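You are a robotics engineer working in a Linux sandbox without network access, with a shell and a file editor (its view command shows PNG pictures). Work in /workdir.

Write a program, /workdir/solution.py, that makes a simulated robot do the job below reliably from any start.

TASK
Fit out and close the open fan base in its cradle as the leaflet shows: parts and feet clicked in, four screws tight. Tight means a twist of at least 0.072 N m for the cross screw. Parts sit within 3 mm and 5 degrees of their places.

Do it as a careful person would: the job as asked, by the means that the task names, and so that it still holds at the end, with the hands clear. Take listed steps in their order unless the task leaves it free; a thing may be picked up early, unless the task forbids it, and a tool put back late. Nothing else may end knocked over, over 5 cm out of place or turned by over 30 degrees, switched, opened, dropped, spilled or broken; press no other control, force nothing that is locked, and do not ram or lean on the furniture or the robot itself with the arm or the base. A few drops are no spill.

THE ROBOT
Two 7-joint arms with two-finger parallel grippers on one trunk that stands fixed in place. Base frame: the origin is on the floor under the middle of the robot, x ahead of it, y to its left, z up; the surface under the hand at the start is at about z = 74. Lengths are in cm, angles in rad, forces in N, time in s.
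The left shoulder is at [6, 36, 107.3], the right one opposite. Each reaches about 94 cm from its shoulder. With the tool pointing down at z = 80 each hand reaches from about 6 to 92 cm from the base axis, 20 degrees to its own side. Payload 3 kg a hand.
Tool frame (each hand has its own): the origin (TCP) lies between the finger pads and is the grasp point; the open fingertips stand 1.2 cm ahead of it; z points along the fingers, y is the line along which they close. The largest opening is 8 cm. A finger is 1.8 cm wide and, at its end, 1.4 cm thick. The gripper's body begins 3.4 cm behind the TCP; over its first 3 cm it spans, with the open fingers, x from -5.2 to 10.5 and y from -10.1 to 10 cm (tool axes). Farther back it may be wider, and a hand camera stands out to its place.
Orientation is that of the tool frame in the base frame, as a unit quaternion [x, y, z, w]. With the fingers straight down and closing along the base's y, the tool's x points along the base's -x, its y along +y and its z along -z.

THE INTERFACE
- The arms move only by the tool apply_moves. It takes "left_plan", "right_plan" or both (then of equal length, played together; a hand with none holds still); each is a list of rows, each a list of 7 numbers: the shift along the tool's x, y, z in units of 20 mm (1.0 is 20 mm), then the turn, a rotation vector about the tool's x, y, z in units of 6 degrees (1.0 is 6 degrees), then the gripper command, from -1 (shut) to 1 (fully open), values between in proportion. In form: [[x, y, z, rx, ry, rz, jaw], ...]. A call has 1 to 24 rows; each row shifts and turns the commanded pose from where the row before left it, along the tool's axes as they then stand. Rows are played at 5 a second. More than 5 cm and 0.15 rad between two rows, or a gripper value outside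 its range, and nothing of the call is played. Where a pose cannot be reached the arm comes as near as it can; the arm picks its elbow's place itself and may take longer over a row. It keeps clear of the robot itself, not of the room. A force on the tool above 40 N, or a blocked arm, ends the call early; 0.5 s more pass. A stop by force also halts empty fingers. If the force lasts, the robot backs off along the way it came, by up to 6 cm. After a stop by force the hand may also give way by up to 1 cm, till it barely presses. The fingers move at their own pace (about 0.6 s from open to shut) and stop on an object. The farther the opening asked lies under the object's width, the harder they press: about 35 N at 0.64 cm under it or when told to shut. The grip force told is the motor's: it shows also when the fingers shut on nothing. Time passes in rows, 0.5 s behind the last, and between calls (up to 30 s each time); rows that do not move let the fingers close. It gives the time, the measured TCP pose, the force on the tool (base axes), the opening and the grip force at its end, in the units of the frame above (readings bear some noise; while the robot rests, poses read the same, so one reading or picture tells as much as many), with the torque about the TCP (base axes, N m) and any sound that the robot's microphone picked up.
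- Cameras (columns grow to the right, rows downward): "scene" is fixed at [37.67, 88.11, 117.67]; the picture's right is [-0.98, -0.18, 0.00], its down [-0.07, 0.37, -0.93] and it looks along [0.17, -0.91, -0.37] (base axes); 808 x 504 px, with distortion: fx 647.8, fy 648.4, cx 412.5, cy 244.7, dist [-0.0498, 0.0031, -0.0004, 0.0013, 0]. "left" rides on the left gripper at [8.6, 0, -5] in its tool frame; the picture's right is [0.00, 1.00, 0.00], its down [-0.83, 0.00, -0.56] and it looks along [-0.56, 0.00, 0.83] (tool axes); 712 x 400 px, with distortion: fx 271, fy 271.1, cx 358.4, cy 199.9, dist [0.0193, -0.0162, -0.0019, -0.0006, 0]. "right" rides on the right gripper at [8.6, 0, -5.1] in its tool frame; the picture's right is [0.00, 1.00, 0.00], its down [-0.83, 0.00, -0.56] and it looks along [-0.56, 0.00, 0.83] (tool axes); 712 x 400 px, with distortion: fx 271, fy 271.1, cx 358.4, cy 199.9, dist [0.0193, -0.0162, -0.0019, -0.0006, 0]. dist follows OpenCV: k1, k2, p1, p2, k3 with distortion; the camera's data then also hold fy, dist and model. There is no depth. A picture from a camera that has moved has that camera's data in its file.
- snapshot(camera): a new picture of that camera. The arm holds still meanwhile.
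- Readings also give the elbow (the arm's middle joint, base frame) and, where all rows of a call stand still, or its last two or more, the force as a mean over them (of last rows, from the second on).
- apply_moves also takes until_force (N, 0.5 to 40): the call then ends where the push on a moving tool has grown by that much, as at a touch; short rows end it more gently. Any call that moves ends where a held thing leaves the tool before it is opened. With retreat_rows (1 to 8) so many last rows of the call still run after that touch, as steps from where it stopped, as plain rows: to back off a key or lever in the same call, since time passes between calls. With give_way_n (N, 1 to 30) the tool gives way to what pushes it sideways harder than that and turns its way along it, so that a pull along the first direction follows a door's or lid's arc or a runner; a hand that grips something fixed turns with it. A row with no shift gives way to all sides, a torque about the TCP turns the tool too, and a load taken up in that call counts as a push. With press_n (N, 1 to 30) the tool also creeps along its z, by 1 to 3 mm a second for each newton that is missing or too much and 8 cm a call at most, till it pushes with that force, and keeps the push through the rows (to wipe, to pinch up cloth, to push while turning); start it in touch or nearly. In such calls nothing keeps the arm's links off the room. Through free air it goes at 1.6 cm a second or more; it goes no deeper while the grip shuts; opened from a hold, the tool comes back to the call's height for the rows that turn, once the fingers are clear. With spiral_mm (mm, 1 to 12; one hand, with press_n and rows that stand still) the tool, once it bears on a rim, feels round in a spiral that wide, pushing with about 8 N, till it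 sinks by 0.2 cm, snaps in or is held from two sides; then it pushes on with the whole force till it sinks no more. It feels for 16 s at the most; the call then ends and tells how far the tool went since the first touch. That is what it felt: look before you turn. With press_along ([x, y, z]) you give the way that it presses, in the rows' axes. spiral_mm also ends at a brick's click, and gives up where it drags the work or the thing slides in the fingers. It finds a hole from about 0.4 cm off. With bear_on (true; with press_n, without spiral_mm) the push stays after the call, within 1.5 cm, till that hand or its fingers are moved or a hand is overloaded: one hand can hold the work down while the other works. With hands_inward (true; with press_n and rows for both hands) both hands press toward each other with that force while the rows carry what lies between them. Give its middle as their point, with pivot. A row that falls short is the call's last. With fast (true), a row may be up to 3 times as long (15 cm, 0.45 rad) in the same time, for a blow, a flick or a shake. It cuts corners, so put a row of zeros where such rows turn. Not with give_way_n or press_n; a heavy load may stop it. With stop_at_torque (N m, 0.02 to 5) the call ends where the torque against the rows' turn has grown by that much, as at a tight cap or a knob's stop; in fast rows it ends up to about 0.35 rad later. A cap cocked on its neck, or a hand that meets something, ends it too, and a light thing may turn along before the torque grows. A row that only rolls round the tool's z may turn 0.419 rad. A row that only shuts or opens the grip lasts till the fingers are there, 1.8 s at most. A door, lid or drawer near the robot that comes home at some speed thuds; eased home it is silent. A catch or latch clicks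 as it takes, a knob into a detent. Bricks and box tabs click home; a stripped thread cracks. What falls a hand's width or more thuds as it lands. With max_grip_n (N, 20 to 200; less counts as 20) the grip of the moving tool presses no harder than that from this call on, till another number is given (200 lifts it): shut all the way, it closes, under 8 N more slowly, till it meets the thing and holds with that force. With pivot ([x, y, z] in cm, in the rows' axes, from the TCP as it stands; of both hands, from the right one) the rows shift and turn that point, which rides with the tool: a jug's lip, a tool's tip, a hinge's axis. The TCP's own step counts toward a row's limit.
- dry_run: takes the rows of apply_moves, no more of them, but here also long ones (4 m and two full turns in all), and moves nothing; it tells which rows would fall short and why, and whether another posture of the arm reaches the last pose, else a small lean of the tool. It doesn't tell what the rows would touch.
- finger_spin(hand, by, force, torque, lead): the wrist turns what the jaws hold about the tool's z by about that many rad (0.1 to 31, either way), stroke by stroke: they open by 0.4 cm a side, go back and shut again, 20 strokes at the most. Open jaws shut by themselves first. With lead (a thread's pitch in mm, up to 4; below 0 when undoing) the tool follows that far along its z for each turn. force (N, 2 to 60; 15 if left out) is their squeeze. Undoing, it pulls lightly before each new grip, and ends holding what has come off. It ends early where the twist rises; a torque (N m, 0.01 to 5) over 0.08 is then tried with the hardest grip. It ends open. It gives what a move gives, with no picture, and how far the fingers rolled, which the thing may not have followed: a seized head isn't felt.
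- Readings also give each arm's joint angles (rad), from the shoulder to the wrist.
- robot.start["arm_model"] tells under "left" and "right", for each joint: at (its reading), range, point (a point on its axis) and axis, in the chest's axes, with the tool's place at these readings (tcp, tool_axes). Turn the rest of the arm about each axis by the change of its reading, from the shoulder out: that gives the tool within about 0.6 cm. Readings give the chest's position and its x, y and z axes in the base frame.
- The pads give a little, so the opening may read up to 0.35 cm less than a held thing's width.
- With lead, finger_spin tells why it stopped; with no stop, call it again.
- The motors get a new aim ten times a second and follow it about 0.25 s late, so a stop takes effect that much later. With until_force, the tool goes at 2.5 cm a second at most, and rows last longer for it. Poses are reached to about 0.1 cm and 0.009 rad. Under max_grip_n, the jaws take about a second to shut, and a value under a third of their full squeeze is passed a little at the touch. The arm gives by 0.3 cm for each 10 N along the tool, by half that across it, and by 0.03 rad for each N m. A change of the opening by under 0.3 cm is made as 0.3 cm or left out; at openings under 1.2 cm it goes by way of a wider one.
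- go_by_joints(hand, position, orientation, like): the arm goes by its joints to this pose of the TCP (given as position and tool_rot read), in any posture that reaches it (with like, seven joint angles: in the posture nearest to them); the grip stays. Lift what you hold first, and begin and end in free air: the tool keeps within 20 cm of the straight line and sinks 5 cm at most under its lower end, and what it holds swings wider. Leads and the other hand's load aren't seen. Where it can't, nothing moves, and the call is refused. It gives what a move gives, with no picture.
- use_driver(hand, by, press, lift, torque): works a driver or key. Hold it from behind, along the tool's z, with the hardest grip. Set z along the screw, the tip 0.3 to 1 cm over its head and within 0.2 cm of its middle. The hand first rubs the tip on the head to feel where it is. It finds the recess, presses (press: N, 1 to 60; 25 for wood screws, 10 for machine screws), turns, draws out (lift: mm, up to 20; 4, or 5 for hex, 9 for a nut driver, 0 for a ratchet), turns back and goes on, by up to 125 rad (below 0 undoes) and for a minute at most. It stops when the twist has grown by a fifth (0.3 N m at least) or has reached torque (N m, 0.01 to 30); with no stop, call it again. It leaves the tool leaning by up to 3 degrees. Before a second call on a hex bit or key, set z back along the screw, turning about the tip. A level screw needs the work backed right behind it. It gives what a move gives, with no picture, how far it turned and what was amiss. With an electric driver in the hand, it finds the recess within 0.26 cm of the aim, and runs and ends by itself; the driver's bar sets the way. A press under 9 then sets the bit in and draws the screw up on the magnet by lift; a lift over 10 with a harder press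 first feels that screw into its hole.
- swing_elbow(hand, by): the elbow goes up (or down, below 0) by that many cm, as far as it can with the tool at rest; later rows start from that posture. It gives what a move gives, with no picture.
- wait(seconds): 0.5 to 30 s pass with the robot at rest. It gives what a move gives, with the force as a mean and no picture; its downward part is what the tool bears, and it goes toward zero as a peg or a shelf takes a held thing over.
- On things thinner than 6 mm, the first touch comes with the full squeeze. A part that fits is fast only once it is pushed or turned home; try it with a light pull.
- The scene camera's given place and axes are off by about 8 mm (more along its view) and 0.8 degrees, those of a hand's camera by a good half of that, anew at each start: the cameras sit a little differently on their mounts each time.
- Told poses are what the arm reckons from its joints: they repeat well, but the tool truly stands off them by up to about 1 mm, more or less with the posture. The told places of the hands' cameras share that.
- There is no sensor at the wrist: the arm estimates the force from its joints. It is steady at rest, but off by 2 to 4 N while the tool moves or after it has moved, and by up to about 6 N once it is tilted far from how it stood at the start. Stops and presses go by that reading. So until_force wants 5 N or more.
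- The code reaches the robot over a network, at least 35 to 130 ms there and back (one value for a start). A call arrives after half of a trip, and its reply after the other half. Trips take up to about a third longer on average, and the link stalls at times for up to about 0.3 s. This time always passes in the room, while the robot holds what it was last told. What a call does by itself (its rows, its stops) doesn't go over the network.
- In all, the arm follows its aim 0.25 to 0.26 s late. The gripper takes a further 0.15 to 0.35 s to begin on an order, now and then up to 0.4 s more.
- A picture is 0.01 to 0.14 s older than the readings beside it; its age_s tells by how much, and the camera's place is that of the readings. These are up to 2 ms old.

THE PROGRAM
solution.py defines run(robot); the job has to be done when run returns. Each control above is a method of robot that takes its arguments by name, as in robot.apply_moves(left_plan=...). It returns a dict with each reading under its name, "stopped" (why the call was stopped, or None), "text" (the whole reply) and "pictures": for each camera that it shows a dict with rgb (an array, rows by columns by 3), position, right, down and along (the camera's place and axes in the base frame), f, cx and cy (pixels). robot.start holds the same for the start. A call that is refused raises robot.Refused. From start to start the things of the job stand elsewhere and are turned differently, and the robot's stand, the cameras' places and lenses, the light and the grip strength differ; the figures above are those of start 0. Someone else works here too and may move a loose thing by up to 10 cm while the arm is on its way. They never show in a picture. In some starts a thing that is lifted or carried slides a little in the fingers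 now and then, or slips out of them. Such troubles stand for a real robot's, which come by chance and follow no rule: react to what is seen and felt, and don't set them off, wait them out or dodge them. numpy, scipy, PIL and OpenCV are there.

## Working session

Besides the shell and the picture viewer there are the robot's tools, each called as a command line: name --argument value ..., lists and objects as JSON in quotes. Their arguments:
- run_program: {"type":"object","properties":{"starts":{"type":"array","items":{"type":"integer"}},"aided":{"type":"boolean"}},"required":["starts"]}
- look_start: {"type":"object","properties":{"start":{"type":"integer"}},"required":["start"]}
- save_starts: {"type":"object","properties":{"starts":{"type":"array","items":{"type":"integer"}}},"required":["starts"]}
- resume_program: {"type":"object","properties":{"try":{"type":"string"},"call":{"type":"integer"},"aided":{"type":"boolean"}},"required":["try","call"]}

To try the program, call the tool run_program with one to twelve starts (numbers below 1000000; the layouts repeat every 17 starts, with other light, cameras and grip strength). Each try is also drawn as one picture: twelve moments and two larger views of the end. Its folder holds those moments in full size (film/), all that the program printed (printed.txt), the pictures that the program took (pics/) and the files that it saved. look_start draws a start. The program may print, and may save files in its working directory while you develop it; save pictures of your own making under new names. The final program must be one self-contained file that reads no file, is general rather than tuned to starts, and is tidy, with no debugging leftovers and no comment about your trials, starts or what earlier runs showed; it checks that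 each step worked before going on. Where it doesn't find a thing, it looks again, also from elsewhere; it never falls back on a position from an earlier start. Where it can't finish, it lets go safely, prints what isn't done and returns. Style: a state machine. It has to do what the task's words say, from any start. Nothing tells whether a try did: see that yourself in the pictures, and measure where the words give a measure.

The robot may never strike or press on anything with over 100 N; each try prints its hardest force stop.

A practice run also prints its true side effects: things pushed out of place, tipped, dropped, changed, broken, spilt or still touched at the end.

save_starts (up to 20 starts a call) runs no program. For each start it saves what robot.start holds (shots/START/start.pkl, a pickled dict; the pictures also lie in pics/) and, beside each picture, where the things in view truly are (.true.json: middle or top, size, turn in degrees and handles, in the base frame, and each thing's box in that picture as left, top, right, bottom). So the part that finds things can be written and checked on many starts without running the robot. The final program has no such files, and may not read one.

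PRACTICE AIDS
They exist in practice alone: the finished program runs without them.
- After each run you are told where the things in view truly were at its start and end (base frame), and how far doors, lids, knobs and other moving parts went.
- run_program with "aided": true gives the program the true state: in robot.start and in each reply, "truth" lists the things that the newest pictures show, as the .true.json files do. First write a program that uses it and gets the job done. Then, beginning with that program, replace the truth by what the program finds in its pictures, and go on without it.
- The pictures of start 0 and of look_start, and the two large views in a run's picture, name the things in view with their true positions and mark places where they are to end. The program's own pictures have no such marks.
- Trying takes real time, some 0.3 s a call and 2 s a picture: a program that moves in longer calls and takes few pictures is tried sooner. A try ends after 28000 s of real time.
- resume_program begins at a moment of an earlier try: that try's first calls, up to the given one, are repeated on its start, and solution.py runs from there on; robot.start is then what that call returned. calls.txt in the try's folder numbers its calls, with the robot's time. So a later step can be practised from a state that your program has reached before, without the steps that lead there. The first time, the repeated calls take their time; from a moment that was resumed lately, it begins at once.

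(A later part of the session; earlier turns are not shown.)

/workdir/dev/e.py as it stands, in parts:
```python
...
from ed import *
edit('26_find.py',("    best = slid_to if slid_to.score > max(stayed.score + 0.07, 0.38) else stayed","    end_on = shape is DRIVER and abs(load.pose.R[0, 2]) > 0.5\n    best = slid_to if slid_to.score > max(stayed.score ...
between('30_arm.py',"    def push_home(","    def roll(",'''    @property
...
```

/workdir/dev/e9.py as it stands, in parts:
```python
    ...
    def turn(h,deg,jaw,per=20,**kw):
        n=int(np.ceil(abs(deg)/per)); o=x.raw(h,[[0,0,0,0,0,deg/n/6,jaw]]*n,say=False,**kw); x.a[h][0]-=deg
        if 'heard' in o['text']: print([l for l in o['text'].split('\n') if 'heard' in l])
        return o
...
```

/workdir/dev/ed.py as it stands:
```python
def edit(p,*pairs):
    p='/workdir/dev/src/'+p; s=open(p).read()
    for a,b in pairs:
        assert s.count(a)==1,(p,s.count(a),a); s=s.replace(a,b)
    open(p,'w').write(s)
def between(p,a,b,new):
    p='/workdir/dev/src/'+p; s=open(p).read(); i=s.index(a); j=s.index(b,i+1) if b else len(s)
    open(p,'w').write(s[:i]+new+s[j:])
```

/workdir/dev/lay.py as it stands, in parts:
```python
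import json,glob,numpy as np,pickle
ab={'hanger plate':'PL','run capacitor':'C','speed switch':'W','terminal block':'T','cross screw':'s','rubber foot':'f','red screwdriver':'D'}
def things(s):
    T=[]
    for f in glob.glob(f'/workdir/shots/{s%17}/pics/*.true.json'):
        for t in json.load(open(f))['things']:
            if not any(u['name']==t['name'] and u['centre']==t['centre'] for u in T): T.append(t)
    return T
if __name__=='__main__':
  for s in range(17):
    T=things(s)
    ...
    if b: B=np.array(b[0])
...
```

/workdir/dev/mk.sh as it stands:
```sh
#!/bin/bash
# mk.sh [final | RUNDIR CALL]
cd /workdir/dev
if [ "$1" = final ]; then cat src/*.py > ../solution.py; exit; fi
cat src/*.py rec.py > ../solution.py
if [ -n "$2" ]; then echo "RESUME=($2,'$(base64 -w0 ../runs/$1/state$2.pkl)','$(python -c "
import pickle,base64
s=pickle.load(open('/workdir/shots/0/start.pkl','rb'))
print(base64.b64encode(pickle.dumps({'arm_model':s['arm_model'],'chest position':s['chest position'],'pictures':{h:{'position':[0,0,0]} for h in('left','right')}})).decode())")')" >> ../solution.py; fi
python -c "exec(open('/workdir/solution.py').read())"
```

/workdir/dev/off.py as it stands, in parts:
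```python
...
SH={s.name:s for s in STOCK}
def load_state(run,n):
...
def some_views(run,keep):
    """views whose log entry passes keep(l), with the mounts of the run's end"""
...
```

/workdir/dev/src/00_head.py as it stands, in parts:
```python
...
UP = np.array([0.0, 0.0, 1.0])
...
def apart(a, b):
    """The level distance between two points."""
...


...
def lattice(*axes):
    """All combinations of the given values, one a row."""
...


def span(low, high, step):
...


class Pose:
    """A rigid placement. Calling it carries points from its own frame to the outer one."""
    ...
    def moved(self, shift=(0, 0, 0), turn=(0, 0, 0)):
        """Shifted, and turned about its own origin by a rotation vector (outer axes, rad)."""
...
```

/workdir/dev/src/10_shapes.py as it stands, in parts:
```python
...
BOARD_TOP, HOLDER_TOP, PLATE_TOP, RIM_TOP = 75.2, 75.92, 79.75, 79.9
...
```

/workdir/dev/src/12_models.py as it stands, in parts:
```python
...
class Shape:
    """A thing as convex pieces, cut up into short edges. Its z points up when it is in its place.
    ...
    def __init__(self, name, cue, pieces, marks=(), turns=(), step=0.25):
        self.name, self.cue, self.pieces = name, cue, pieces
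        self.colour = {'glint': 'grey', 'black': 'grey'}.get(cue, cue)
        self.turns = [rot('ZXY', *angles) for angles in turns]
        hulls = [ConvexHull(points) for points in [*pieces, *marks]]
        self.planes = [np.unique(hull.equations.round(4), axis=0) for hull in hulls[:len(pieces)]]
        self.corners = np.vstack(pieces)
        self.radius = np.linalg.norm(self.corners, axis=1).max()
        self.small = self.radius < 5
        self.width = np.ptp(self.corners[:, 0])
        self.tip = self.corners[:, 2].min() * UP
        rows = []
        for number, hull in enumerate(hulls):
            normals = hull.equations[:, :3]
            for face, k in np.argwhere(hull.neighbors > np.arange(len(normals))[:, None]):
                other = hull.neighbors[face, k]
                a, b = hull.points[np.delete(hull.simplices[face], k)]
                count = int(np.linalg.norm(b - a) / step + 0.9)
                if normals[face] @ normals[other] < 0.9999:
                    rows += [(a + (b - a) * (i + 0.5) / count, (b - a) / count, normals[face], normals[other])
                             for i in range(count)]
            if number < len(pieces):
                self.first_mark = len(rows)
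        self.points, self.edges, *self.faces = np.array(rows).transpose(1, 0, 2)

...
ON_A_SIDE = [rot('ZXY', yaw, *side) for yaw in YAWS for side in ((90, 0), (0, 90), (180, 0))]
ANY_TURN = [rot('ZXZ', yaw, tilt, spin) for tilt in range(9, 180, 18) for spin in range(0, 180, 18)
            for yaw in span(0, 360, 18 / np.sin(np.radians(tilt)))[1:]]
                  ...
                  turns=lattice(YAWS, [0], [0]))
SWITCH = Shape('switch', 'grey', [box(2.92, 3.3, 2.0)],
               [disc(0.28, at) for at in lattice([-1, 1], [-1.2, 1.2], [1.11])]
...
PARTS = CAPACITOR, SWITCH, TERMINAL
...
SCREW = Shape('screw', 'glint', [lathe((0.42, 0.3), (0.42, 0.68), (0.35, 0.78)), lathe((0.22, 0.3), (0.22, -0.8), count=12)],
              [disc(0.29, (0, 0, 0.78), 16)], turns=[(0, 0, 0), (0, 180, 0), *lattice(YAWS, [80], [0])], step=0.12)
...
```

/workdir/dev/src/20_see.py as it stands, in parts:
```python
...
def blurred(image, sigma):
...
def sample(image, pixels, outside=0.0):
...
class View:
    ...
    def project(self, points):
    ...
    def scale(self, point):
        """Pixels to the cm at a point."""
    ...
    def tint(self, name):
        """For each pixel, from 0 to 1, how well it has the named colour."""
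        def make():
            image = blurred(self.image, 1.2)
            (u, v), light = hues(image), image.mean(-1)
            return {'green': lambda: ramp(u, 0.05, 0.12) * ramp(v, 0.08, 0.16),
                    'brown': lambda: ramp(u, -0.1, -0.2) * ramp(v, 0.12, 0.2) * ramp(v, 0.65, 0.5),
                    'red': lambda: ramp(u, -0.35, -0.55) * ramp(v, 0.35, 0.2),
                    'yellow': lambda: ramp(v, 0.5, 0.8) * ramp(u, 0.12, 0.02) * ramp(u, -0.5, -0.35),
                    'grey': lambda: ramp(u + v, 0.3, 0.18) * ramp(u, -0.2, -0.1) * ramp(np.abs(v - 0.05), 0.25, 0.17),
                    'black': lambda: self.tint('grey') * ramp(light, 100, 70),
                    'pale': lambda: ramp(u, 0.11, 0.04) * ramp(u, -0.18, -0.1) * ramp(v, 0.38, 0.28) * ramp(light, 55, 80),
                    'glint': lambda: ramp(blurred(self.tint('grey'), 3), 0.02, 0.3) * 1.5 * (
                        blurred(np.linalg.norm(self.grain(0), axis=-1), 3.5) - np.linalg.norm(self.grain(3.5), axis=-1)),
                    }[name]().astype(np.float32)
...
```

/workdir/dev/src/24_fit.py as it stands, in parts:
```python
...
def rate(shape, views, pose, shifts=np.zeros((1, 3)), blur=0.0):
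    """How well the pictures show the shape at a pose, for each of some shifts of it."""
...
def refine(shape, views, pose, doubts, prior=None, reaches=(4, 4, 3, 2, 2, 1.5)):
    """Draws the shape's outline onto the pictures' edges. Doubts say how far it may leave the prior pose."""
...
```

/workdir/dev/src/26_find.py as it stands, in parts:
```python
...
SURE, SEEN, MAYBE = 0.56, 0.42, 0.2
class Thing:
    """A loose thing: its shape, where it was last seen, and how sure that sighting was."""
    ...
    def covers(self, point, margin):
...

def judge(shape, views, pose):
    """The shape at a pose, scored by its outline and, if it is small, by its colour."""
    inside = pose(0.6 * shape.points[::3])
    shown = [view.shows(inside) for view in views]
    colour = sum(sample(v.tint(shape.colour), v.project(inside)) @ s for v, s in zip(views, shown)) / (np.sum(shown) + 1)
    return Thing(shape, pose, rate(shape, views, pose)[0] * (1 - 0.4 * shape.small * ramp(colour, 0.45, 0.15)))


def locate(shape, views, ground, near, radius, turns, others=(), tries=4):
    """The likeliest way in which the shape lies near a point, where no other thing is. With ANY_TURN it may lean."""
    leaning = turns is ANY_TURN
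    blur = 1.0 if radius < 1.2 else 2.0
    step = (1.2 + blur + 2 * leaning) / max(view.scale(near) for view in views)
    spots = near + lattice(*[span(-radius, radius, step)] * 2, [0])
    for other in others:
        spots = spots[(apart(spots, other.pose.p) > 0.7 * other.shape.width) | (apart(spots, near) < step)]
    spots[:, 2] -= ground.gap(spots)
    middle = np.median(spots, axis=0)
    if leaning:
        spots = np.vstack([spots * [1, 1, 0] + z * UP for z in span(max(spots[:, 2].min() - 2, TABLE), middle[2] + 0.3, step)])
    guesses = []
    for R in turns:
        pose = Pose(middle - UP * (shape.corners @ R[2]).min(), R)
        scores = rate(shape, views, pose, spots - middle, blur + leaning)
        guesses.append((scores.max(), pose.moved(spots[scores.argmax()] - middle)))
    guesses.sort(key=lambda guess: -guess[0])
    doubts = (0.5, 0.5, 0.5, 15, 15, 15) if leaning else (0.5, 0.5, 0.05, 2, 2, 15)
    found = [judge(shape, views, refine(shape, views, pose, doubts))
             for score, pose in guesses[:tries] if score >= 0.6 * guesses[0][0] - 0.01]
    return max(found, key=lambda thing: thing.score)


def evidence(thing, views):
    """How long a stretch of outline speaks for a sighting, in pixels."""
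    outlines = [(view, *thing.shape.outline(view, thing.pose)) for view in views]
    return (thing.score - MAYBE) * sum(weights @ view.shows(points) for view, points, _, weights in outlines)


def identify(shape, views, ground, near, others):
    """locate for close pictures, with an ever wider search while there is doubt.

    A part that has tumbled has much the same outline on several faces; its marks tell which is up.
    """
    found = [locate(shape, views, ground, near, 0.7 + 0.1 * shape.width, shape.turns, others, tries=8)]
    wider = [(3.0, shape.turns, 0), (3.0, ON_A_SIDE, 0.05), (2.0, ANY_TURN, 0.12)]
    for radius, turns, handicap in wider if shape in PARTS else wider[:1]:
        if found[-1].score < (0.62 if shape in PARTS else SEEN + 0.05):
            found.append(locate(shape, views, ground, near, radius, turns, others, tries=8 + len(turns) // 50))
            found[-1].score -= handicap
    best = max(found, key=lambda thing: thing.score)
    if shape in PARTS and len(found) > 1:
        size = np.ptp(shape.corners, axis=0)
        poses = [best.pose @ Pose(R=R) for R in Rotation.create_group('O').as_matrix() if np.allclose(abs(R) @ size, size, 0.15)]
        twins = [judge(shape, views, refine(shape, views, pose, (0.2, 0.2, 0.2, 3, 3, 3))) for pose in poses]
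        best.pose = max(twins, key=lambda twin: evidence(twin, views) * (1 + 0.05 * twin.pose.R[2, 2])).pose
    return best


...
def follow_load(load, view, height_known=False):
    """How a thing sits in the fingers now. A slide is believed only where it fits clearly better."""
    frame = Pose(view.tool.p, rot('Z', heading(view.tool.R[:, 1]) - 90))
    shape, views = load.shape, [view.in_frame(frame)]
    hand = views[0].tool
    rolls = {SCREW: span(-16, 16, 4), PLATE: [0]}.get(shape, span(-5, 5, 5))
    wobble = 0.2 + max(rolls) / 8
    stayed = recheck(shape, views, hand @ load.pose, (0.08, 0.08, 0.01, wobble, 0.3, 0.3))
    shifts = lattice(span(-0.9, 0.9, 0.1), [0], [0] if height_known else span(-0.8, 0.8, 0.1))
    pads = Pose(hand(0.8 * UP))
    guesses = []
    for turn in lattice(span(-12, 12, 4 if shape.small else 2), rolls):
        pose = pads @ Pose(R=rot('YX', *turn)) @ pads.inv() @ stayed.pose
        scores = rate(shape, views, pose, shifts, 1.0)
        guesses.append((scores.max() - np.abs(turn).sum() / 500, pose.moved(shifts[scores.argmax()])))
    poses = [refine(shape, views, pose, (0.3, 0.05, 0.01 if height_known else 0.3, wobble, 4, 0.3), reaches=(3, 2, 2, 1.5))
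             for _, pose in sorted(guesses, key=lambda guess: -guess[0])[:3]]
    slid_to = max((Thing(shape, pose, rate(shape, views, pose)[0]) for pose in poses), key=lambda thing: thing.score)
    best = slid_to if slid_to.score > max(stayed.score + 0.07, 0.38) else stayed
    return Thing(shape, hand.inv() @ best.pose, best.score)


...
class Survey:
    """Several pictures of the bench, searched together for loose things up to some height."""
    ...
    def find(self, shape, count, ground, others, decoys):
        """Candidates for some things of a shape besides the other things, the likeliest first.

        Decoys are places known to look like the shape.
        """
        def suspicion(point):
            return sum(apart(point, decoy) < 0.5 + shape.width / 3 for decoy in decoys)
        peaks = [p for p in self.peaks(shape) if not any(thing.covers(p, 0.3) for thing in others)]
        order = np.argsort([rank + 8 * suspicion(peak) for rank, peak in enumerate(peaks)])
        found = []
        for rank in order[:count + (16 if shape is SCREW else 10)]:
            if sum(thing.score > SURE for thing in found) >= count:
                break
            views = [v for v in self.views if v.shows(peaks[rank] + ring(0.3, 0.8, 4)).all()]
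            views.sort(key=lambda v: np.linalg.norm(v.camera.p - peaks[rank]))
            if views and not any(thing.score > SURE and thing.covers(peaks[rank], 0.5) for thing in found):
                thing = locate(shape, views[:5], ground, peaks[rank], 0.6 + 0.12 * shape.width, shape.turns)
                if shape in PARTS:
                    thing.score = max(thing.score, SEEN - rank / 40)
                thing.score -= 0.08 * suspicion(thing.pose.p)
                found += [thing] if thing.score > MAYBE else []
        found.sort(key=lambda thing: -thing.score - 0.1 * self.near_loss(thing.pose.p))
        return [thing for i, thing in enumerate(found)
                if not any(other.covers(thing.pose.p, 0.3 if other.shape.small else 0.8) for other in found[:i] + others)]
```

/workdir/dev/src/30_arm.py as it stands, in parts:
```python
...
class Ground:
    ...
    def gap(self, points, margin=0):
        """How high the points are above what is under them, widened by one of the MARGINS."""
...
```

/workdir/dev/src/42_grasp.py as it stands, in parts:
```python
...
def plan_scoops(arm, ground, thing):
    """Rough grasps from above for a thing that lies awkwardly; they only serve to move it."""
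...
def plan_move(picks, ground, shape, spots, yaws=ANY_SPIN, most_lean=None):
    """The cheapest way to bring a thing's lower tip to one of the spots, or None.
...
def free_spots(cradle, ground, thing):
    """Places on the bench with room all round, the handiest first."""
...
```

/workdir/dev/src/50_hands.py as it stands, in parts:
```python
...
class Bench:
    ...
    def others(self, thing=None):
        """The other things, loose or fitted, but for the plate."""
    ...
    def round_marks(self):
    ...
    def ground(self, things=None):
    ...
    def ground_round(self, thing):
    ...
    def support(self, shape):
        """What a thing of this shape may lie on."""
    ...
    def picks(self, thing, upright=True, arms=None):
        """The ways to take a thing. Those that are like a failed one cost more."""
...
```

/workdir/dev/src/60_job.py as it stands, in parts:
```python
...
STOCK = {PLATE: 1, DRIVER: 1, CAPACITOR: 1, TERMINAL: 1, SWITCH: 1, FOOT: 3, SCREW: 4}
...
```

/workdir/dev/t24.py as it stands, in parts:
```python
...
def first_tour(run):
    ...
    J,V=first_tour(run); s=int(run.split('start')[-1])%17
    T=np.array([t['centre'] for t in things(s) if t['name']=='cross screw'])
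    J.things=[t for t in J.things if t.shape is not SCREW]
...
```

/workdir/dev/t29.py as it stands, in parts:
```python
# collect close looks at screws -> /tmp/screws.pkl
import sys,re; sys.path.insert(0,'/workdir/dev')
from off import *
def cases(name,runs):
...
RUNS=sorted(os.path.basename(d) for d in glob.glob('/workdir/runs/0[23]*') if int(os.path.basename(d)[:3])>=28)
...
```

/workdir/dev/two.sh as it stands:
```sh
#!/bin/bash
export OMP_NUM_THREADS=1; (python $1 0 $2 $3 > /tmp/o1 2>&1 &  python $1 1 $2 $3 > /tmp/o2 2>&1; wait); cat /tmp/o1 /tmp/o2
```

```bash
cd /workdir/dev; cat > /tmp/e4.py <<'EOF'
import sys; sys.path.insert(0,'/workdir/dev'); from ed import *
between('26_find.py','def locate(','def evidence(','''def best_fit(shape, views, poses, shifts, blur, doubts, tries):
    """Tries each pose at each shift, and refines the likeliest."""
    rated = [(rate(shape, views, pose, shifts, blur), pose) for pose in poses]
    rated.sort(key=lambda guess: -guess[0].max())
    return likeliest(judge(shape, views, refine(shape, views, pose.moved(shifts[scores.argmax()]), doubts))
                     for scores, pose in rated[:tries] if scores.max() >= 0.6 * rated[0][0].max() - 0.01)


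def locate(shape, views, ground, near, radius, turns, others=(), tries=8):
    """The likeliest way in which the shape lies on the ground near a point, where no other thing is."""
    blur = 1.0 if radius < 1.2 else 2.0
    step = (1.2 + blur) / max(view.scale(near) for view in views)
    spots = near + lattice(*[span(-radius, radius, step)] * 2, [0])
    for other in others:
        spots = spots[(apart(spots, other.pose.p) > 0.7 * other.shape.width) | (apart(spots, near) < step)]
    spots[:, 2] -= ground.gap(spots)
    middle = np.median(spots, axis=0)
    poses = [Pose(middle - UP * (shape.corners @ R[2]).min(), R) for R in turns]
    return best_fit(shape, views, poses, spots - middle, blur, (0.5, 0.5, 0.05, 2, 2, 15), tries)


def locate_leaning(shape, views, near):
    """The shape in any attitude, about where the pictures agree on its colour."""
    shifts = lattice(*[span(-3, 3, 0.25)] * 3)
    colour = sum(sample(blurred(view.tint(shape.cue), 0.6 * view.scale(near)), view.project(near + shifts)) for view in views)
    poses = [Pose(near + shifts[colour.argmax()], R) for R in ANY_TURN]
    shifts = shifts[np.argsort(-colour)[:400]] - shifts[colour.argmax()]
    return best_fit(shape, views, poses, shifts, 3.0, (0.5, 0.5, 0.5, 15, 15, 15), 24)


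''')
between('26_find.py','    found = [locate(shape, views, ground, near, 0.7','        size = np.ptp','''    best = locate(shape, views, ground, near, 0.7 + 0.1 * shape.width, shape.turns, others)
    enough = 0.62 if shape in PARTS else SEEN + 0.05
    if best.score < enough:
        best = likeliest([best, locate(shape, views, ground, near, 3.0, shape.turns, others)])
    if best.score < enough and shape in PARTS:
        tumbled = likeliest([locate(shape, views, ground, near, 3.0, ON_A_SIDE, others), locate_leaning(shape, views, near)])
        tumbled.score -= 0.06 + sum(other.covers(tumbled.pose.p, 0) for other in others) / 5
        best = likeliest([best, tumbled])
''')
edit('26_find.py',("def judge(",'''def likeliest(things):
    return max(things, key=lambda thing: thing.score)


def judge('''),("shape.turns)\n                if","shape.turns, tries=4)\n                if"),
("max((Thing(shape, pose, rate(shape, views, pose)[0]) for pose in poses), key=lambda thing: thing.score)","likeliest(Thing(shape, pose, rate(shape, views, pose)[0]) for pose in poses)"))
edit('12_models.py',("Shape('switch', 'grey'","Shape('switch', 'black'"))
EOF
python /tmp/e4.py; sed -i "s/^wrapm(G_,'locate'.*/wrapm(G_,'identify',lambda r,s,v,*a,**k:log('  locate',[x.n for x in v],float(r.score)))\nwrapm(G_,'follow_driver',lambda r,l,v:log('  driver',v.n,float(r.score),'lean %.1f -> %.1f'%(lean_of(l.pose),lean_of(r.pose)),'pads',r.pose.inv()(PADS),'roll %.1f'%np.degrees(r.pose.R[1,2])))/" rec.py
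cat >> t35.py <<'EOF'
EOF
ulimit -v 3000000; timeout 550 python t35.py
```

```text
030_start17 [269, 271, 273] 0.55 [37.75 18.68 75.39] [-1.   -0.03 -0.04] 16s
030_start24 [300, 302, 304] 0.62 [74.04 -3.6  75.11] [0.01 1.   0.  ] 17s
030_start27 [172, 174, 176] 0.59 [62.29 -3.31 77.26] [-1.   -0.    0.01] 15s
030_start27 [178, 180, 182] 0.46 [62.28 -3.38 77.28] [-1.    0.02 -0.02] 17s
030_start31 [172, 174, 176] 0.61 [69.88  0.18 75.95] [-0.93 -0.37  0.  ] 14s
030_start31 [178, 180, 182] 0.57 [69.83  0.18 75.9 ] [-0.92 -0.39 -0.01] 15s
```

View /tmp/a.png

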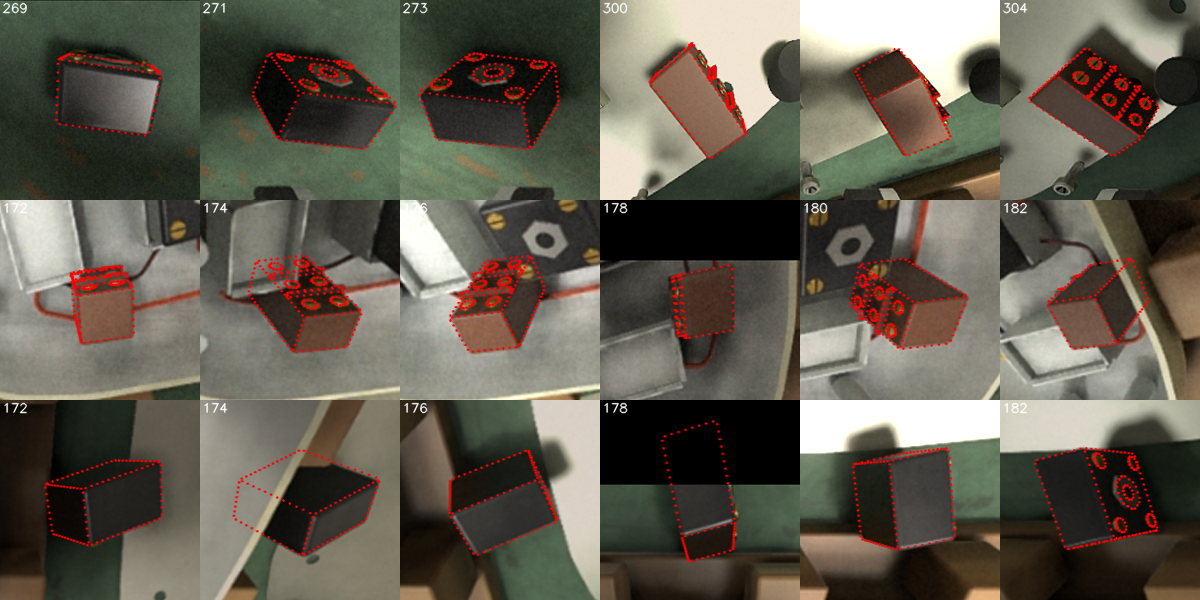

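```bash
cd /workdir/dev
cat >> off.py <<'EOF'
def state_before(run,n): return load_state(run,max(k for k in (int(os.path.basename(f)[5:-4]) for f in glob.glob(f'/workdir/runs/{run}/state*.pkl')) if k<=n))
EOF
cat > t36.py <<'EOF'
from t29 import *
if sys.argv[1]=='0':
  for name in ('switch','terminal block'):
    sh=SH[name]
    for run,C in cases(name,RUNS):
        C=[c for c in C if not c[2]]
        if not C: continue
        V=some_views(run,lambda l:any(l['n'] in c[0] for c in C))
        for ns,s,ok,P in C:
            vs=[V[n] for n in ns]; J=state_before(run,ns[0]); J.things=[t for t in J.things if t.shape is not sh]
            for v in vs: v.ground=J.ground()
            a=identify(sh,vs,J.support(sh),P.p,J.others()); print(run[9:],ns[0],name[:4],'%.2f'%a.score,a.pose.p.round(1),flush=True)
else:
  for run,name,ns,p in [('030_start17','switch',(269,271,273),(37.3,18.6,75)),('030_start24','terminal block',(300,302,304),(74.1,-3.6,75)),('030_start27','terminal block',range(170,177),(62.2,-3.3,77.3)),('030_start31','switch',range(170,177),(69.8,.2,76))]:
    sh=SH[name]; vs=list(some_views(run,lambda l:l['n'] in ns).values()); J=state_before(run,ns[0])
    for v in vs: v.ground=J.ground()
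    th=identify(sh,vs,J.support(sh),np.array(p),J.others()); J.things.append(th)
    for k in range(3):
        g=J.ground_round(th); picks=J.picks(th,th.pose.tilt<6)+[p for a in J.arms for p in plan_scoops(a,g,th)]
        m=plan_move(picks,g,sh,free_spots(J.cradle,g,th))
        print(run,k,'tilt %.0f'%th.pose.tilt,len(picks),m and ('%.1f'%m.cost,m.pick.lean,m.pick.spin,m.pick.angles.round(),'w %.1f'%m.pick.width,m.angles.round(),'-> tilt %.0f'%Pose(R=m.turn).tilt,m.turn[2]),flush=True)
        if not m or Pose(R=m.turn).tilt<28: break
        R=min(Rotation.create_group('O').as_matrix(),key=lambda R:-R[2]@m.turn[2]); th.pose=Pose(m.spot-UP*(sh.corners@R[2]).min(),R)
EOF
ulimit -v 3000000; timeout 550 ./two.sh t36.py
cat > t37.py <<'EOF'
# survey of all shapes over recorded first tours
from t24 import *
seen=set()
R=[r for r in RUNS[::-1] if not(int(r.split('start')[-1])%17 in seen or seen.add(int(r.split('start')[-1])%17))]
for run in R[int(sys.argv[1])::2]:
    J,V=first_tour(run); s=int(run.split('start')[-1])%17; T=np.array([t['centre'] for t in things(s) if t['name']=='cross screw'])
    true=J.things; J.things=[]; S=Survey(V,J.cradle,J.ground([]),None,HOLDER_TOP); out=[]
    for sh,n in STOCK.items():
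        F=S.find(sh,n,J.support(sh),J.others(),list(J.round_marks()) if sh is SCREW else [])
        P=T if sh is SCREW else np.array([t.pose.p for t in true if t.shape is sh]+[[0,0,0]])
        ok=[apart(P,x.pose.p).min()<1 for x in F]
        out.append(sh.name[:2]+' '+' '.join('%s%02d'%('' if o else 'x',100*x.score) for x,o in list(zip(F,ok))[:max([n]+[i+1 for i,o in enumerate(ok) if o])])+('' if sum(ok)==n else ' MISS'))
        J.things+=[x for x,o in zip(F,ok) if o]
    print(run[1:3]+run[9:],'|'.join(out),flush=True)
EOF
```

```text
17 145 swit 0.09 [43.9 11.2 75.6]
17 210 swit 0.23 [57.5 21.4 78.8]
17 216 swit 0.17 [62.8 19.3 78.9]
17 263 swit 0.20 [58.   0.5 78.5]
17 269 swit 0.55 [37.7 18.7 75.4]
22 217 swit 0.03 [ 39.5 -17.1  75. ]
31 184 swit 0.28 [60.6  6.8 77.7]
31 190 swit 0.23 [ 61.3 -10.   75.5]
24 300 term 0.62 [74.  -3.6 75.1]
27 184 term 0.23 [ 58.8 -11.7  79.5]
27 231 term 0.51 [51.6 -3.3 78. ]
27 237 term 0.40 [65.6 -3.6 77.2]
30 149 term 0.44 [51.7 -3.2 78. ]
30 155 term 0.27 [65.6 14.2 76.2]
30 242 term 0.34 [66.7 -2.9 78.3]
030_start17 0 tilt 92 150 ('7.0', -72, np.int64(180), array([-143.,   20.,    2.]), 'w 3.3', array([-150.,  -50.,    0.]), '-> tilt 22', array([-0.37,  0.  ,  0.93]))
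030_start24 0 tilt 90 12 ('19.3', None, 0, array([-160.,    0.,    0.]), 'w 2.6', array([-240.,    0.,    0.]), '-> tilt 90', array([-0.01, -1.  ,  0.  ]))
030_start24 1 tilt 90 100 ('7.2', -78, np.int64(270), array([-90.,  12.,   0.]), 'w 3.5', array([-105.,  -50.,    0.]), '-> tilt 28', array([-0.  , -0.47,  0.88]))
030_start27 0 tilt 89 8 ('24.7', None, 0, array([-190.,    0.,    0.]), 'w 2.1', array([-180.,    0.,    0.]), '-> tilt 89', array([-1.  , -0.  ,  0.01]))
030_start27 1 tilt 90 120 ('14.9', 90, np.int64(0), array([-0., -0.,  0.]), 'w 1.9', array([-180.,    1.,    0.]), '-> tilt 89', array([-1.  , -0.  ,  0.02]))
030_start27 2 tilt 90 120 ('14.9', 90, np.int64(0), array([-0., -0.,  0.]), 'w 1.9', array([-180.,    1.,    0.]), '-> tilt 89', array([-1.  , -0.  ,  0.02]))
030_start31 0 tilt 90 12 ('17.3', None, 0, array([10.,  0.,  0.]), 'w 2.3', array([-90.,   0.,   0.]), '-> tilt 90', array([-0.93, -0.37,  0.  ]))
030_start31 1 tilt 90 170 ('6.1', 45, np.int64(0), array([ -0., -45.,   0.]), 'w 3.3', array([-120.,   24.,    0.]), '-> tilt 21', array([-0.36,  0.  ,  0.93]))
```

```bash
cd /workdir/dev; ulimit -v 3000000; timeout 570 ./two.sh t37.py
```

```text
3150 pl 87|sc 71|ca 81|te 69|sw 68|fo 86 71 70|sc 65 58 56 50
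3143 pl 85|sc 64|ca 79|te 60|sw 77|fo 87 70 47|sc 58 42 38 29
3138 pl 87|sc 69|ca 84|te 69|sw 78|fo 69 69 54|sc 60 55 48 30
3031 pl 84|sc 68|ca 78|te 67|sw 71|fo 78 69 68|sc 58 58 52 43
3029 pl 45|sc 64|ca 83|te 62|sw 79|fo 85 74 64|sc 61 59 57 54
3024 pl 84|sc 68|ca 71|te 63|sw x42 MISS|fo 76 68 61|sc 60 52 48 48
2920 pl 86|sc 67|ca 77|te 62|sw 77|fo 74 55 34|sc 62 47 39 36
288 pl 88|sc 69|ca 46|te 64|sw x42 MISS|fo 77 77 73|sc 61 60 59 39
282 pl 88|sc 67|ca 72|te 71|sw 71|fo 75 74 72|sc 58 53 51 50
3145 pl 82|sc 63|ca 78|te 65|sw 75|fo 84 63 54|sc 56 53 40 39
3139 pl 85|sc 67|ca 85|te 66|sw 65|fo 85 76 73|sc 65 57 47 46
3134 pl 84|sc 52|ca 86|te 65|sw 77|fo 82 70 62|sc 52 49 48 39
3030 pl 86|sc 66|ca 79|te 67|sw 74|fo 87 74 73|sc 54 52 49 41
3027 pl 84|sc 71|ca 72|te 58|sw 71|fo 78 74 72|sc 67 64 56 54
2932 pl 83|sc 65|ca 81|te 62|sw 73|fo 74 68 56|sc 52 50 48 39
2918 pl 85|sc 67|ca 76|te 63|sw 75|fo 73 69 62|sc 64 57 37 34
286 pl 87|sc 73|ca 82|te 63|sw 73|fo 85 79 75|sc 57 57 54 54
```

```bash
cd /workdir/dev; cat > /tmp/e5.py <<'EOF'
import sys; sys.path.insert(0,'/workdir/dev'); from ed import *
edit('12_models.py',("Shape('switch', 'black'","Shape('switch', 'glossy'"),("{'glint': 'grey', 'black': 'grey'}.get(cue, cue)","'grey' if cue in ('black', 'glossy', 'glint') else cue"))
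edit('20_see.py',("""                    'pale': lambda""","""                    'glossy': lambda: (self.tint('grey') + self.tint('black')) / 2,
                    'pale': lambda"""))
edit('26_find.py',("""        tumbled.score -= 0.06 + sum(other.covers(tumbled.pose.p, 0) for other in others) / 5
""","""        taken = ground.gap(tumbled.pose.p) < 0 or any(other.covers(tumbled.pose.p, 0) for other in others)
        tumbled.score -= 0.06 + 0.2 * taken
"""))
EOF
python /tmp/e5.py; ulimit -v 3000000; timeout 400 ./two.sh t37.py | grep -o "sw [^|]*" | tr '\n' ';'; timeout 170 python t35.py; ./mk.sh
```

```text
sw 68;sw 77;sw 78;sw 71;sw 79;sw 78;sw 77;sw 77;sw 71;sw 75;sw 65;sw 77;sw 74;sw 71;sw 73;sw 75;sw 73;030_start17 [269, 271, 273] 0.55 [37.75 18.68 75.39] [-1.   -0.03 -0.04] 17s
030_start24 [300, 302, 304] 0.62 [74.04 -3.6  75.11] [0.01 1.   0.  ] 19s
030_start27 [172, 174, 176] 0.59 [62.29 -3.31 77.26] [-1.   -0.    0.01] 17s
030_start27 [178, 180, 182] 0.46 [62.28 -3.38 77.28] [-1.    0.02 -0.02] 18s
030_start31 [172, 174, 176] 0.61 [69.88  0.18 75.95] [-0.93 -0.37  0.  ] 14s
030_start31 [178, 180, 182] 0.57 [69.83  0.18 75.9 ] [-0.92 -0.39 -0.01] 14s
```

run_program --starts '[52,54,60,62,66,67]'

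```text
start 52: the program ran to its end; ended at 1744 s after 1076 calls; force stops 0; side effects: none; picture: runs/032_start52/film.png
truly, at the start (base frame, cm): hanger plate middle [76.7, -7.1, 74.6], turned -91.0 degrees; run capacitor middle [67.0, 9.8, 74.9], turned -90.0 degrees; speed switch middle [49.8, 14.7, 75.0], turned -2.0 degrees; terminal block middle [44.1, 6.5, 74.9], turned -25.0 degrees; cross screw middle [49.3, -1.3, 74.8], turned 39.0 degrees; cross screw middle [73.3, -26.0, 74.8], turned 65.0 degrees; cross screw middle [81.1, -5.2, 74.9], turned 117.0 degrees; cross screw middle [77.9, -0.9, 74.9], turned -123.0 degrees; rubber foot middle [71.2, -14.5, 75.0], turned -143.0 degrees; rubber foot middle [49.1, -18.1, 74.9], turned 90.0 degrees; rubber foot middle [43.9, -27.0, 75.0], turned -114.0 degrees; solder tube middle [61.0, 32.4, 87.2], turned -90.0 degrees; fuse tube middle [61.0, 39.2, 86.2], turned -90.0 degrees; red screwdriver middle [62.1, -39.4, 75.5], turned 13.0 degrees; round capacitor middle [61.0, 46.0, 86.9], turned -90.0 degrees; sleeve bush middle [58.5, -51.5, 74.7], turned -90.0 degrees
truly, at the end (base frame, cm): hanger plate middle [59.0, -8.8, 80.3], turned -88.0 degrees; terminal block middle [59.2, -14.9, 78.0], turned -88.0 degrees; cross screw middle [56.2, 1.1, 79.4], turned 3.0 degrees; cross screw middle [61.2, 1.3, 79.4], turned 43.0 degrees; cross screw middle [57.3, -18.3, 79.4], turned -157.0 degrees; cross screw middle [61.3, -18.2, 79.4], turned 99.0 degrees; rubber foot middle [62.8, -14.2, 80.3], turned 119.0 degrees; rubber foot middle [55.6, -14.5, 80.3], turned 135.0 degrees; rubber foot middle [58.7, -0.5, 80.3], turned -112.0 degrees; checked towel middle [41.1, 59.5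, 83.6], its own corners [[27.1, 41.6, 83.6], [55.0, 41.8, 83.6], [54.4, 77.2, 83.6], [27.4, 77.3, 83.6]], 99% lying open; oil bottle middle [61.0, 52.8, 89.0], turned -90.0 degrees; round capacitor middle [61.0, 46.0, 86.9], turned -90.0 degrees; copper wire reel middle [61.0, 59.1, 86.0], turned -90.0 degrees; fuse tube middle [61.0, 39.2, 86.2], turned -90.0 degrees; solder tube middle [61.0, 32.4, 87.2], turned -90.0 degrees; tape roll middle [61.0, 65.9, 84.4], turned -90.0 degrees
return_driver: the screwdriver slipped from the fingers
search: not found: screwdriver
search: not found: screwdriver
search: not found: screwdriver
fit_foot: the foot did not go into its hole
Done: parts, plate and feet are in and the screws are tight.
END 11 ['tight', 'tight', 'tight', 'tight'] t 1743

start 54: the program ran to its end; ended at 1516 s after 954 calls; force stops 0; side effects: none; picture: runs/032_start54/film.png
truly, at the start (base frame, cm): hanger plate middle [77.2, 1.0, 74.6], turned -88.0 degrees; run capacitor middle [49.4, 23.2, 74.9], turned -66.0 degrees; speed switch middle [43.5, 14.4, 75.0], turned -166.0 degrees; terminal block middle [60.3, 19.3, 74.9], turned 118.0 degrees; cross screw middle [73.2, 3.4, 74.9], turned -87.0 degrees; cross screw middle [72.6, -11.8, 74.8], turned -178.0 degrees; cross screw middle [45.4, -2.3, 74.8], turned 74.0 degrees; cross screw middle [75.3, 11.4, 74.9], turned -91.0 degrees; rubber foot middle [59.6, -14.7, 74.9], turned 0.0 degrees; rubber foot middle [69.1, -14.3, 74.9], turned 93.0 degrees; rubber foot middle [48.5, -13.6, 75.0], turned -135.0 degrees; open fan base middle [59.0, 1.0, 77.5], turned -90.0 degrees; solder tube middle [61.0, 42.4, 87.2], turned -90.0 degrees; felt ring middle [52.5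, -41.5, 74.7], turned -90.0 degrees; red screwdriver middle [66.6, -28.9, 75.5], turned 31.0 degrees; sleeve bush middle [58.5, -41.5, 74.7], turned -90.0 degrees
truly, at the end (base frame, cm): hanger plate middle [59.0, 1.0, 80.3], turned -92.0 degrees; cross screw middle [56.7, -8.2, 79.4], turned 18.0 degrees; cross screw middle [61.8, 11.1, 79.4], turned 136.0 degrees; cross screw middle [60.7, -8.3, 79.4], turned 2.0 degrees; cross screw middle [56.8, 11.3, 79.4], turned -110.0 degrees; rubber foot middle [59.6, -14.7, 74.9], turned 0.0 degrees; rubber foot middle [69.1, -14.3, 74.9], turned 93.0 degrees; rubber foot middle [48.5, -13.6, 75.0], turned -135.0 degrees; checked towel middle [41.1, 69.5, 83.6], its own corners [[27.0, 51.7, 83.6], [55.0, 51.8, 83.6], [54.3, 87.2, 83.6], [27.4, 87.4, 83.6]], 99% lying open; fuse tube middle [61.0, 49.2, 86.2], turned -90.0 degrees; solder tube middle [61.0, 42.4, 87.2], turned -90.0 degrees; round capacitor middle [61.0, 56.0, 86.9], turned -90.0 degrees; studded end shield middle [55.0, -52.0, 78.1], turned -84.0 degrees; felt ring middle [52.5, -41.5, 74.7], turned -90.0 degrees; sleeve bush middle [58.5, -41.5, 74.7], turned -89.0 degrees; red screwdriver middle [59.5, -33.7, 75.1], turned 114.0 degrees
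set_screw: the screw did not go into its hole
put_back: the screw slipped from the fingers
tighten: the screwdriver slipped from the fingers
take_driver: no hand can take the screwdriver
take_driver: no hand can take the screwdriver
take_driver: no hand can take the screwdriver
take_driver: no hand can take the screwdriver
take_driver: no hand can take the screwdriver
take_driver: no hand can take the screwdriver
Not done: a screw is down, not tight; a screw is down, not tight; a screw is down, not tight; a screw is down, not tight; a foot is not in; a foot is not in; a foot is not in
END 8 ['down', 'down', 'down', 'down'] t 1515

start 60: the program ran to its end; ended at 1455 s after 873 calls; force stops 0; side effects: none; picture: runs/032_start60/film.png
truly, at the start (base frame, cm): hanger plate middle [81.5, -4.7, 74.6], turned -87.0 degrees; run capacitor middle [45.4, -10.5, 74.9], turned -88.0 degrees; speed switch middle [47.3, 19.4, 75.0], turned 18.0 degrees; terminal block middle [65.6, 15.0, 74.9], turned -118.0 degrees; cross screw middle [80.1, -14.9, 74.9], turned -49.0 degrees; cross screw middle [53.6, 5.0, 74.8], turned -170.0 degrees; cross screw middle [75.4, -8.5, 74.8], turned 88.0 degrees; cross screw middle [82.2, 5.5, 74.9], turned -13.0 degrees; rubber foot middle [66.8, -18.9, 75.0], turned 3.0 degrees; rubber foot middle [53.9, -22.9, 75.0], turned 73.0 degrees; rubber foot middle [78.5, -8.6, 75.1], turned 76.0 degrees; solder tube middle [66.0, 37.4, 87.2], turned -90.0 degrees; red screwdriver middle [67.8, -37.1, 75.5], turned 0.0 degrees; open fan base middle [64.0, -4.0, 77.5], turned -90.0 degrees; felt ring middle [57.5, -46.5, 74.7], turned -90.0 degrees; sleeve bush middle [63.5, -46.5, 74.7], turned -90.0 degrees
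truly, at the end (base frame, cm): hanger plate middle [64.1, -3.9, 80.3], turned -90.0 degrees; terminal block middle [64.2, -9.8, 78.0], turned -89.0 degrees; cross screw middle [66.5, 6.3, 79.4], turned -84.0 degrees; cross screw middle [62.2, -13.2, 79.4], turned 151.0 degrees; cross screw middle [66.2, -13.2, 79.4], turned 40.0 degrees; cross screw middle [61.5, 6.3, 79.4], turned -51.0 degrees; rubber foot middle [60.6, -9.4, 80.3], turned -116.0 degrees; rubber foot middle [67.8, -9.4, 80.3], turned 89.0 degrees; rubber foot middle [64.1, 4.4, 80.3], turned 74.0 degrees; checked towel middle [46.1, 64.5, 83.6], its own corners [[32.0, 46.7, 83.6], [60.0, 46.8, 83.6], [59.3, 82.2, 83.6], [32.4, 82.4, 83.6]], 99% lying open; round capacitor middle [66.0, 51.0, 86.9], turned -90.0 degrees; oil bottle middle [66.0, 57.8, 89.0], turned -90.0 degrees; fuse tube middle [66.0, 44.2, 86.2], turned -90.0 degrees; solder tube middle [66.0, 37.4, 87.2], turned -90.0 degrees; copper wire reel middle [66.0, 64.1, 86.0], turned -90.0 degrees; felt ring middle [57.5, -46.5, 74.7], turned -90.0 degrees
solution.py:998: UserWarning: Gimbal lock detected. Setting third angle to zero since it is not possible to uniquely determine all angles.
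  self.sync()
Done: parts, plate and feet are in and the screws are tight.
END 11 ['tight', 'tight', 'tight', 'tight'] t 1454

start 62: the program ran to its end; ended at 1601 s after 983 calls; force stops 0; side effects: none; picture: runs/032_start62/film.png
truly, at the start (base frame, cm): hanger plate middle [82.3, 11.4, 74.6], turned -89.0 degrees; run capacitor middle [49.7, 9.5, 74.9], turned -60.0 degrees; speed switch middle [63.2, 31.7, 75.0], turned 169.0 degrees; terminal block middle [51.3, 30.3, 74.9], turned 113.0 degrees; cross screw middle [76.4, 10.6, 74.9], turned -48.0 degrees; cross screw middle [48.2, -5.0, 74.8], turned 36.0 degrees; cross screw middle [53.8, -9.0, 74.8], turned -122.0 degrees; cross screw middle [87.0, 7.4, 74.9], turned -128.0 degrees; rubber foot middle [63.4, -16.8, 74.9], turned -102.0 degrees; rubber foot middle [79.3, 7.1, 75.1], turned 52.0 degrees; rubber foot middle [81.4, -9.2, 75.0], turned 72.0 degrees; open fan base middle [64.0, 11.0, 77.5], turned -90.0 degrees; red screwdriver middle [68.9, -22.5, 75.5], turned -20.0 degrees; solder tube middle [66.0, 52.4, 87.2], turned -90.0 degrees; sleeve bush middle [63.5, -31.5, 74.7], turned -90.0 degrees; felt ring middle [57.5, -31.5, 74.7], turned -90.0 degrees
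truly, at the end (base frame, cm): hanger plate middle [64.0, 11.2, 80.3], turned -91.0 degrees; cross screw middle [66.6, 21.2, 79.4], turned -168.0 degrees; cross screw middle [65.8, 1.7, 79.4], turned 86.0 degrees; cross screw middle [61.6, 21.3, 79.4], turned 173.0 degrees; cross screw middle [61.8, 1.8, 79.4], turned -158.0 degrees; rubber foot middle [64.1, 19.4, 80.3], turned 121.0 degrees; rubber foot middle [60.3, 5.7, 80.3], turned 54.0 degrees; rubber foot middle [67.5, 5.6, 80.3], turned 86.0 degrees; solder tube middle [66.0, 52.4, 87.2], turned -90.0 degrees; fuse tube middle [66.0, 59.2, 86.2], turned -90.0 degrees; round capacitor middle [66.0, 66.0, 86.9], turned -90.0 degrees; checked towel middle [46.1, 79.5, 83.6], its own corners [[32.1, 61.6, 83.6], [60.0, 61.8, 83.6], [59.4, 97.2, 83.6], [32.4, 97.3, 83.6]], 99% lying open; studded end shield middle [60.0, -42.0, 78.1], turned -84.0 degrees; oil bottle middle [66.0, 72.8, 89.0], turned -90.0 degrees; felt ring middle [57.5, -31.5, 74.7], turned -90.0 degrees
tighten: the screwdriver did not get a screw tight
Done: parts, plate and feet are in and the screws are tight.
END 11 ['tight', 'tight', 'tight', 'tight'] t 1599

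start 66: the program ran to its end; ended at 1518 s after 961 calls; force stops 0; side effects: none; picture: runs/032_start66/film.png
truly, at the start (base frame, cm): hanger plate middle [76.8, 4.9, 74.6], turned -92.0 degrees; run capacitor middle [42.2, 4.7, 74.9], turned 173.0 degrees; speed switch middle [51.0, 14.5, 75.0], turned -34.0 degrees; terminal block middle [62.0, 22.3, 74.9], turned 167.0 degrees; cross screw middle [44.1, -0.7, 74.8], turned -25.0 degrees; cross screw middle [76.8, -2.0, 74.9], turned -31.0 degrees; cross screw middle [74.6, -6.8, 74.8], turned -17.0 degrees; cross screw middle [74.9, 4.3, 74.9], turned -115.0 degrees; rubber foot middle [79.0, -19.4, 75.0], turned 171.0 degrees; rubber foot middle [68.9, -17.4, 74.9], turned 117.0 degrees; rubber foot middle [44.3, -19.8, 75.0], turned -96.0 degrees; solder tube middle [61.0, 37.4, 87.2], turned -90.0 degrees; fuse tube middle [61.0, 44.2, 86.2], turned -90.0 degrees; red screwdriver middle [63.3, -35.1, 75.5], turned -13.0 degrees; open fan base middle [59.0, -4.0, 77.5], turned -90.0 degrees; felt ring middle [52.5, -46.5, 74.7], turned -90.0 degrees
truly, at the end (base frame, cm): hanger plate middle [59.0, -4.0, 80.3], turned -91.0 degrees; cross screw middle [60.9, -13.3, 79.4], turned -90.0 degrees; cross screw middle [56.9, -13.3, 79.4], turned -82.0 degrees; cross screw middle [61.6, 6.2, 79.4], turned -153.0 degrees; cross screw middle [56.6, 6.2, 79.4], turned -157.0 degrees; rubber foot middle [62.6, -9.5, 80.3], turned 143.0 degrees; rubber foot middle [55.4, -9.4, 80.3], turned -87.0 degrees; rubber foot middle [59.1, 4.3, 80.3], turned -42.0 degrees; solder tube middle [61.0, 37.4, 87.2], turned -90.0 degrees; felt ring middle [52.5, -46.5, 74.7], turned -90.0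 degrees; studded end shield middle [55.0, -57.0, 78.1], turned -84.0 degrees; sleeve bush middle [58.5, -46.5, 74.7], turned -90.0 degrees; shaft spacer middle [64.5, -46.5, 74.6], turned -90.0 degrees; red screwdriver middle [63.5, -35.0, 75.5], turned -13.0 degrees; wound stator middle [67.5, -57.0, 75.9], turned -95.0 degrees
tighten: the screwdriver slipped from the fingers
fit_foot: the foot has moved
fit_foot: the foot is not where it was
Done: parts, plate and feet are in and the screws are tight.
END 11 ['tight', 'tight', 'tight', 'tight'] t 1516

start 67: the program ran to its end; ended at 1273 s after 786 calls; force stops 0; side effects: none; picture: runs/032_start67/film.png
truly, at the start (base frame, cm): hanger plate middle [76.7, 3.3, 74.6], turned -91.0 degrees; run capacitor middle [51.9, 24.8, 74.9], turned 10.0 degrees; speed switch middle [67.4, 22.6, 75.0], turned 48.0 degrees; terminal block middle [43.5, 15.7, 74.9], turned 96.0 degrees; cross screw middle [71.8, 6.0, 74.9], turned -174.0 degrees; cross screw middle [48.2, -6.8, 74.8], turned 4.0 degrees; cross screw middle [64.3, -14.4, 74.8], turned -86.0 degrees; cross screw middle [53.1, -13.4, 74.8], turned 157.0 degrees; rubber foot middle [44.8, -22.3, 75.0], turned 135.0 degrees; rubber foot middle [74.5, -0.2, 75.1], turned -134.0 degrees; rubber foot middle [47.9, 6.7, 75.0], turned -154.0 degrees; solder tube middle [61.0, 42.4, 87.2], turned -90.0 degrees; red screwdriver middle [65.1, -31.1, 75.5], turned -22.0 degrees; fuse tube middle [61.0, 49.2, 86.2], turned -90.0 degrees; shaft spacer middle [64.5, -41.5, 74.6], turned -90.0 degrees; sleeve bush middle [58.5, -41.5, 74.7], turned -90.0 degrees
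truly, at the end (base frame, cm): hanger plate middle [58.9, 1.0, 80.3], turned -92.0 degrees; cross screw middle [56.7, 11.3, 79.4], turned 121.0 degrees; cross screw middle [60.7, -8.3, 79.4], turned -123.0 degrees; cross screw middle [61.7, 11.2, 79.4], turned -157.0 degrees; cross screw middle [56.7, -8.2, 79.4], turned 66.0 degrees; rubber foot middle [62.4, -4.6, 80.3], turned 149.0 degrees; rubber foot middle [55.2, -4.4, 80.3], turned -144.0 degrees; rubber foot middle [59.2, 9.3, 80.3], turned -154.0 degrees; checked towel middle [41.1, 69.5, 83.6], its own corners [[27.0, 51.7, 83.6], [55.0, 51.8, 83.6], [54.3, 87.2, 83.6], [27.4, 87.4, 83.6]], 99% lying open; fuse tube middle [61.0, 49.2, 86.2], turned -90.0 degrees; solder tube middle [61.0, 42.4, 87.2], turned -90.0 degrees; round capacitor middle [61.0, 56.0, 86.9], turned -90.0 degrees; oil bottle middle [61.0, 62.8, 89.0], turned -90.0 degrees; studded end shield middle [55.0, -52.0, 78.1], turned -84.0 degrees; copper wire reel middle [61.0, 69.1, 86.0], turned -90.0 degrees; felt ring middle [52.5, -41.5, 74.7], turned -90.0 degrees
solution.py:998: UserWarning: Gimbal lock detected. Setting third angle to zero since it is not possible to uniquely determine all angles.
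  self.sync()
Done: parts, plate and feet are in and the screws are tight.
END 11 ['tight', 'tight', 'tight', 'tight'] t 1272
```

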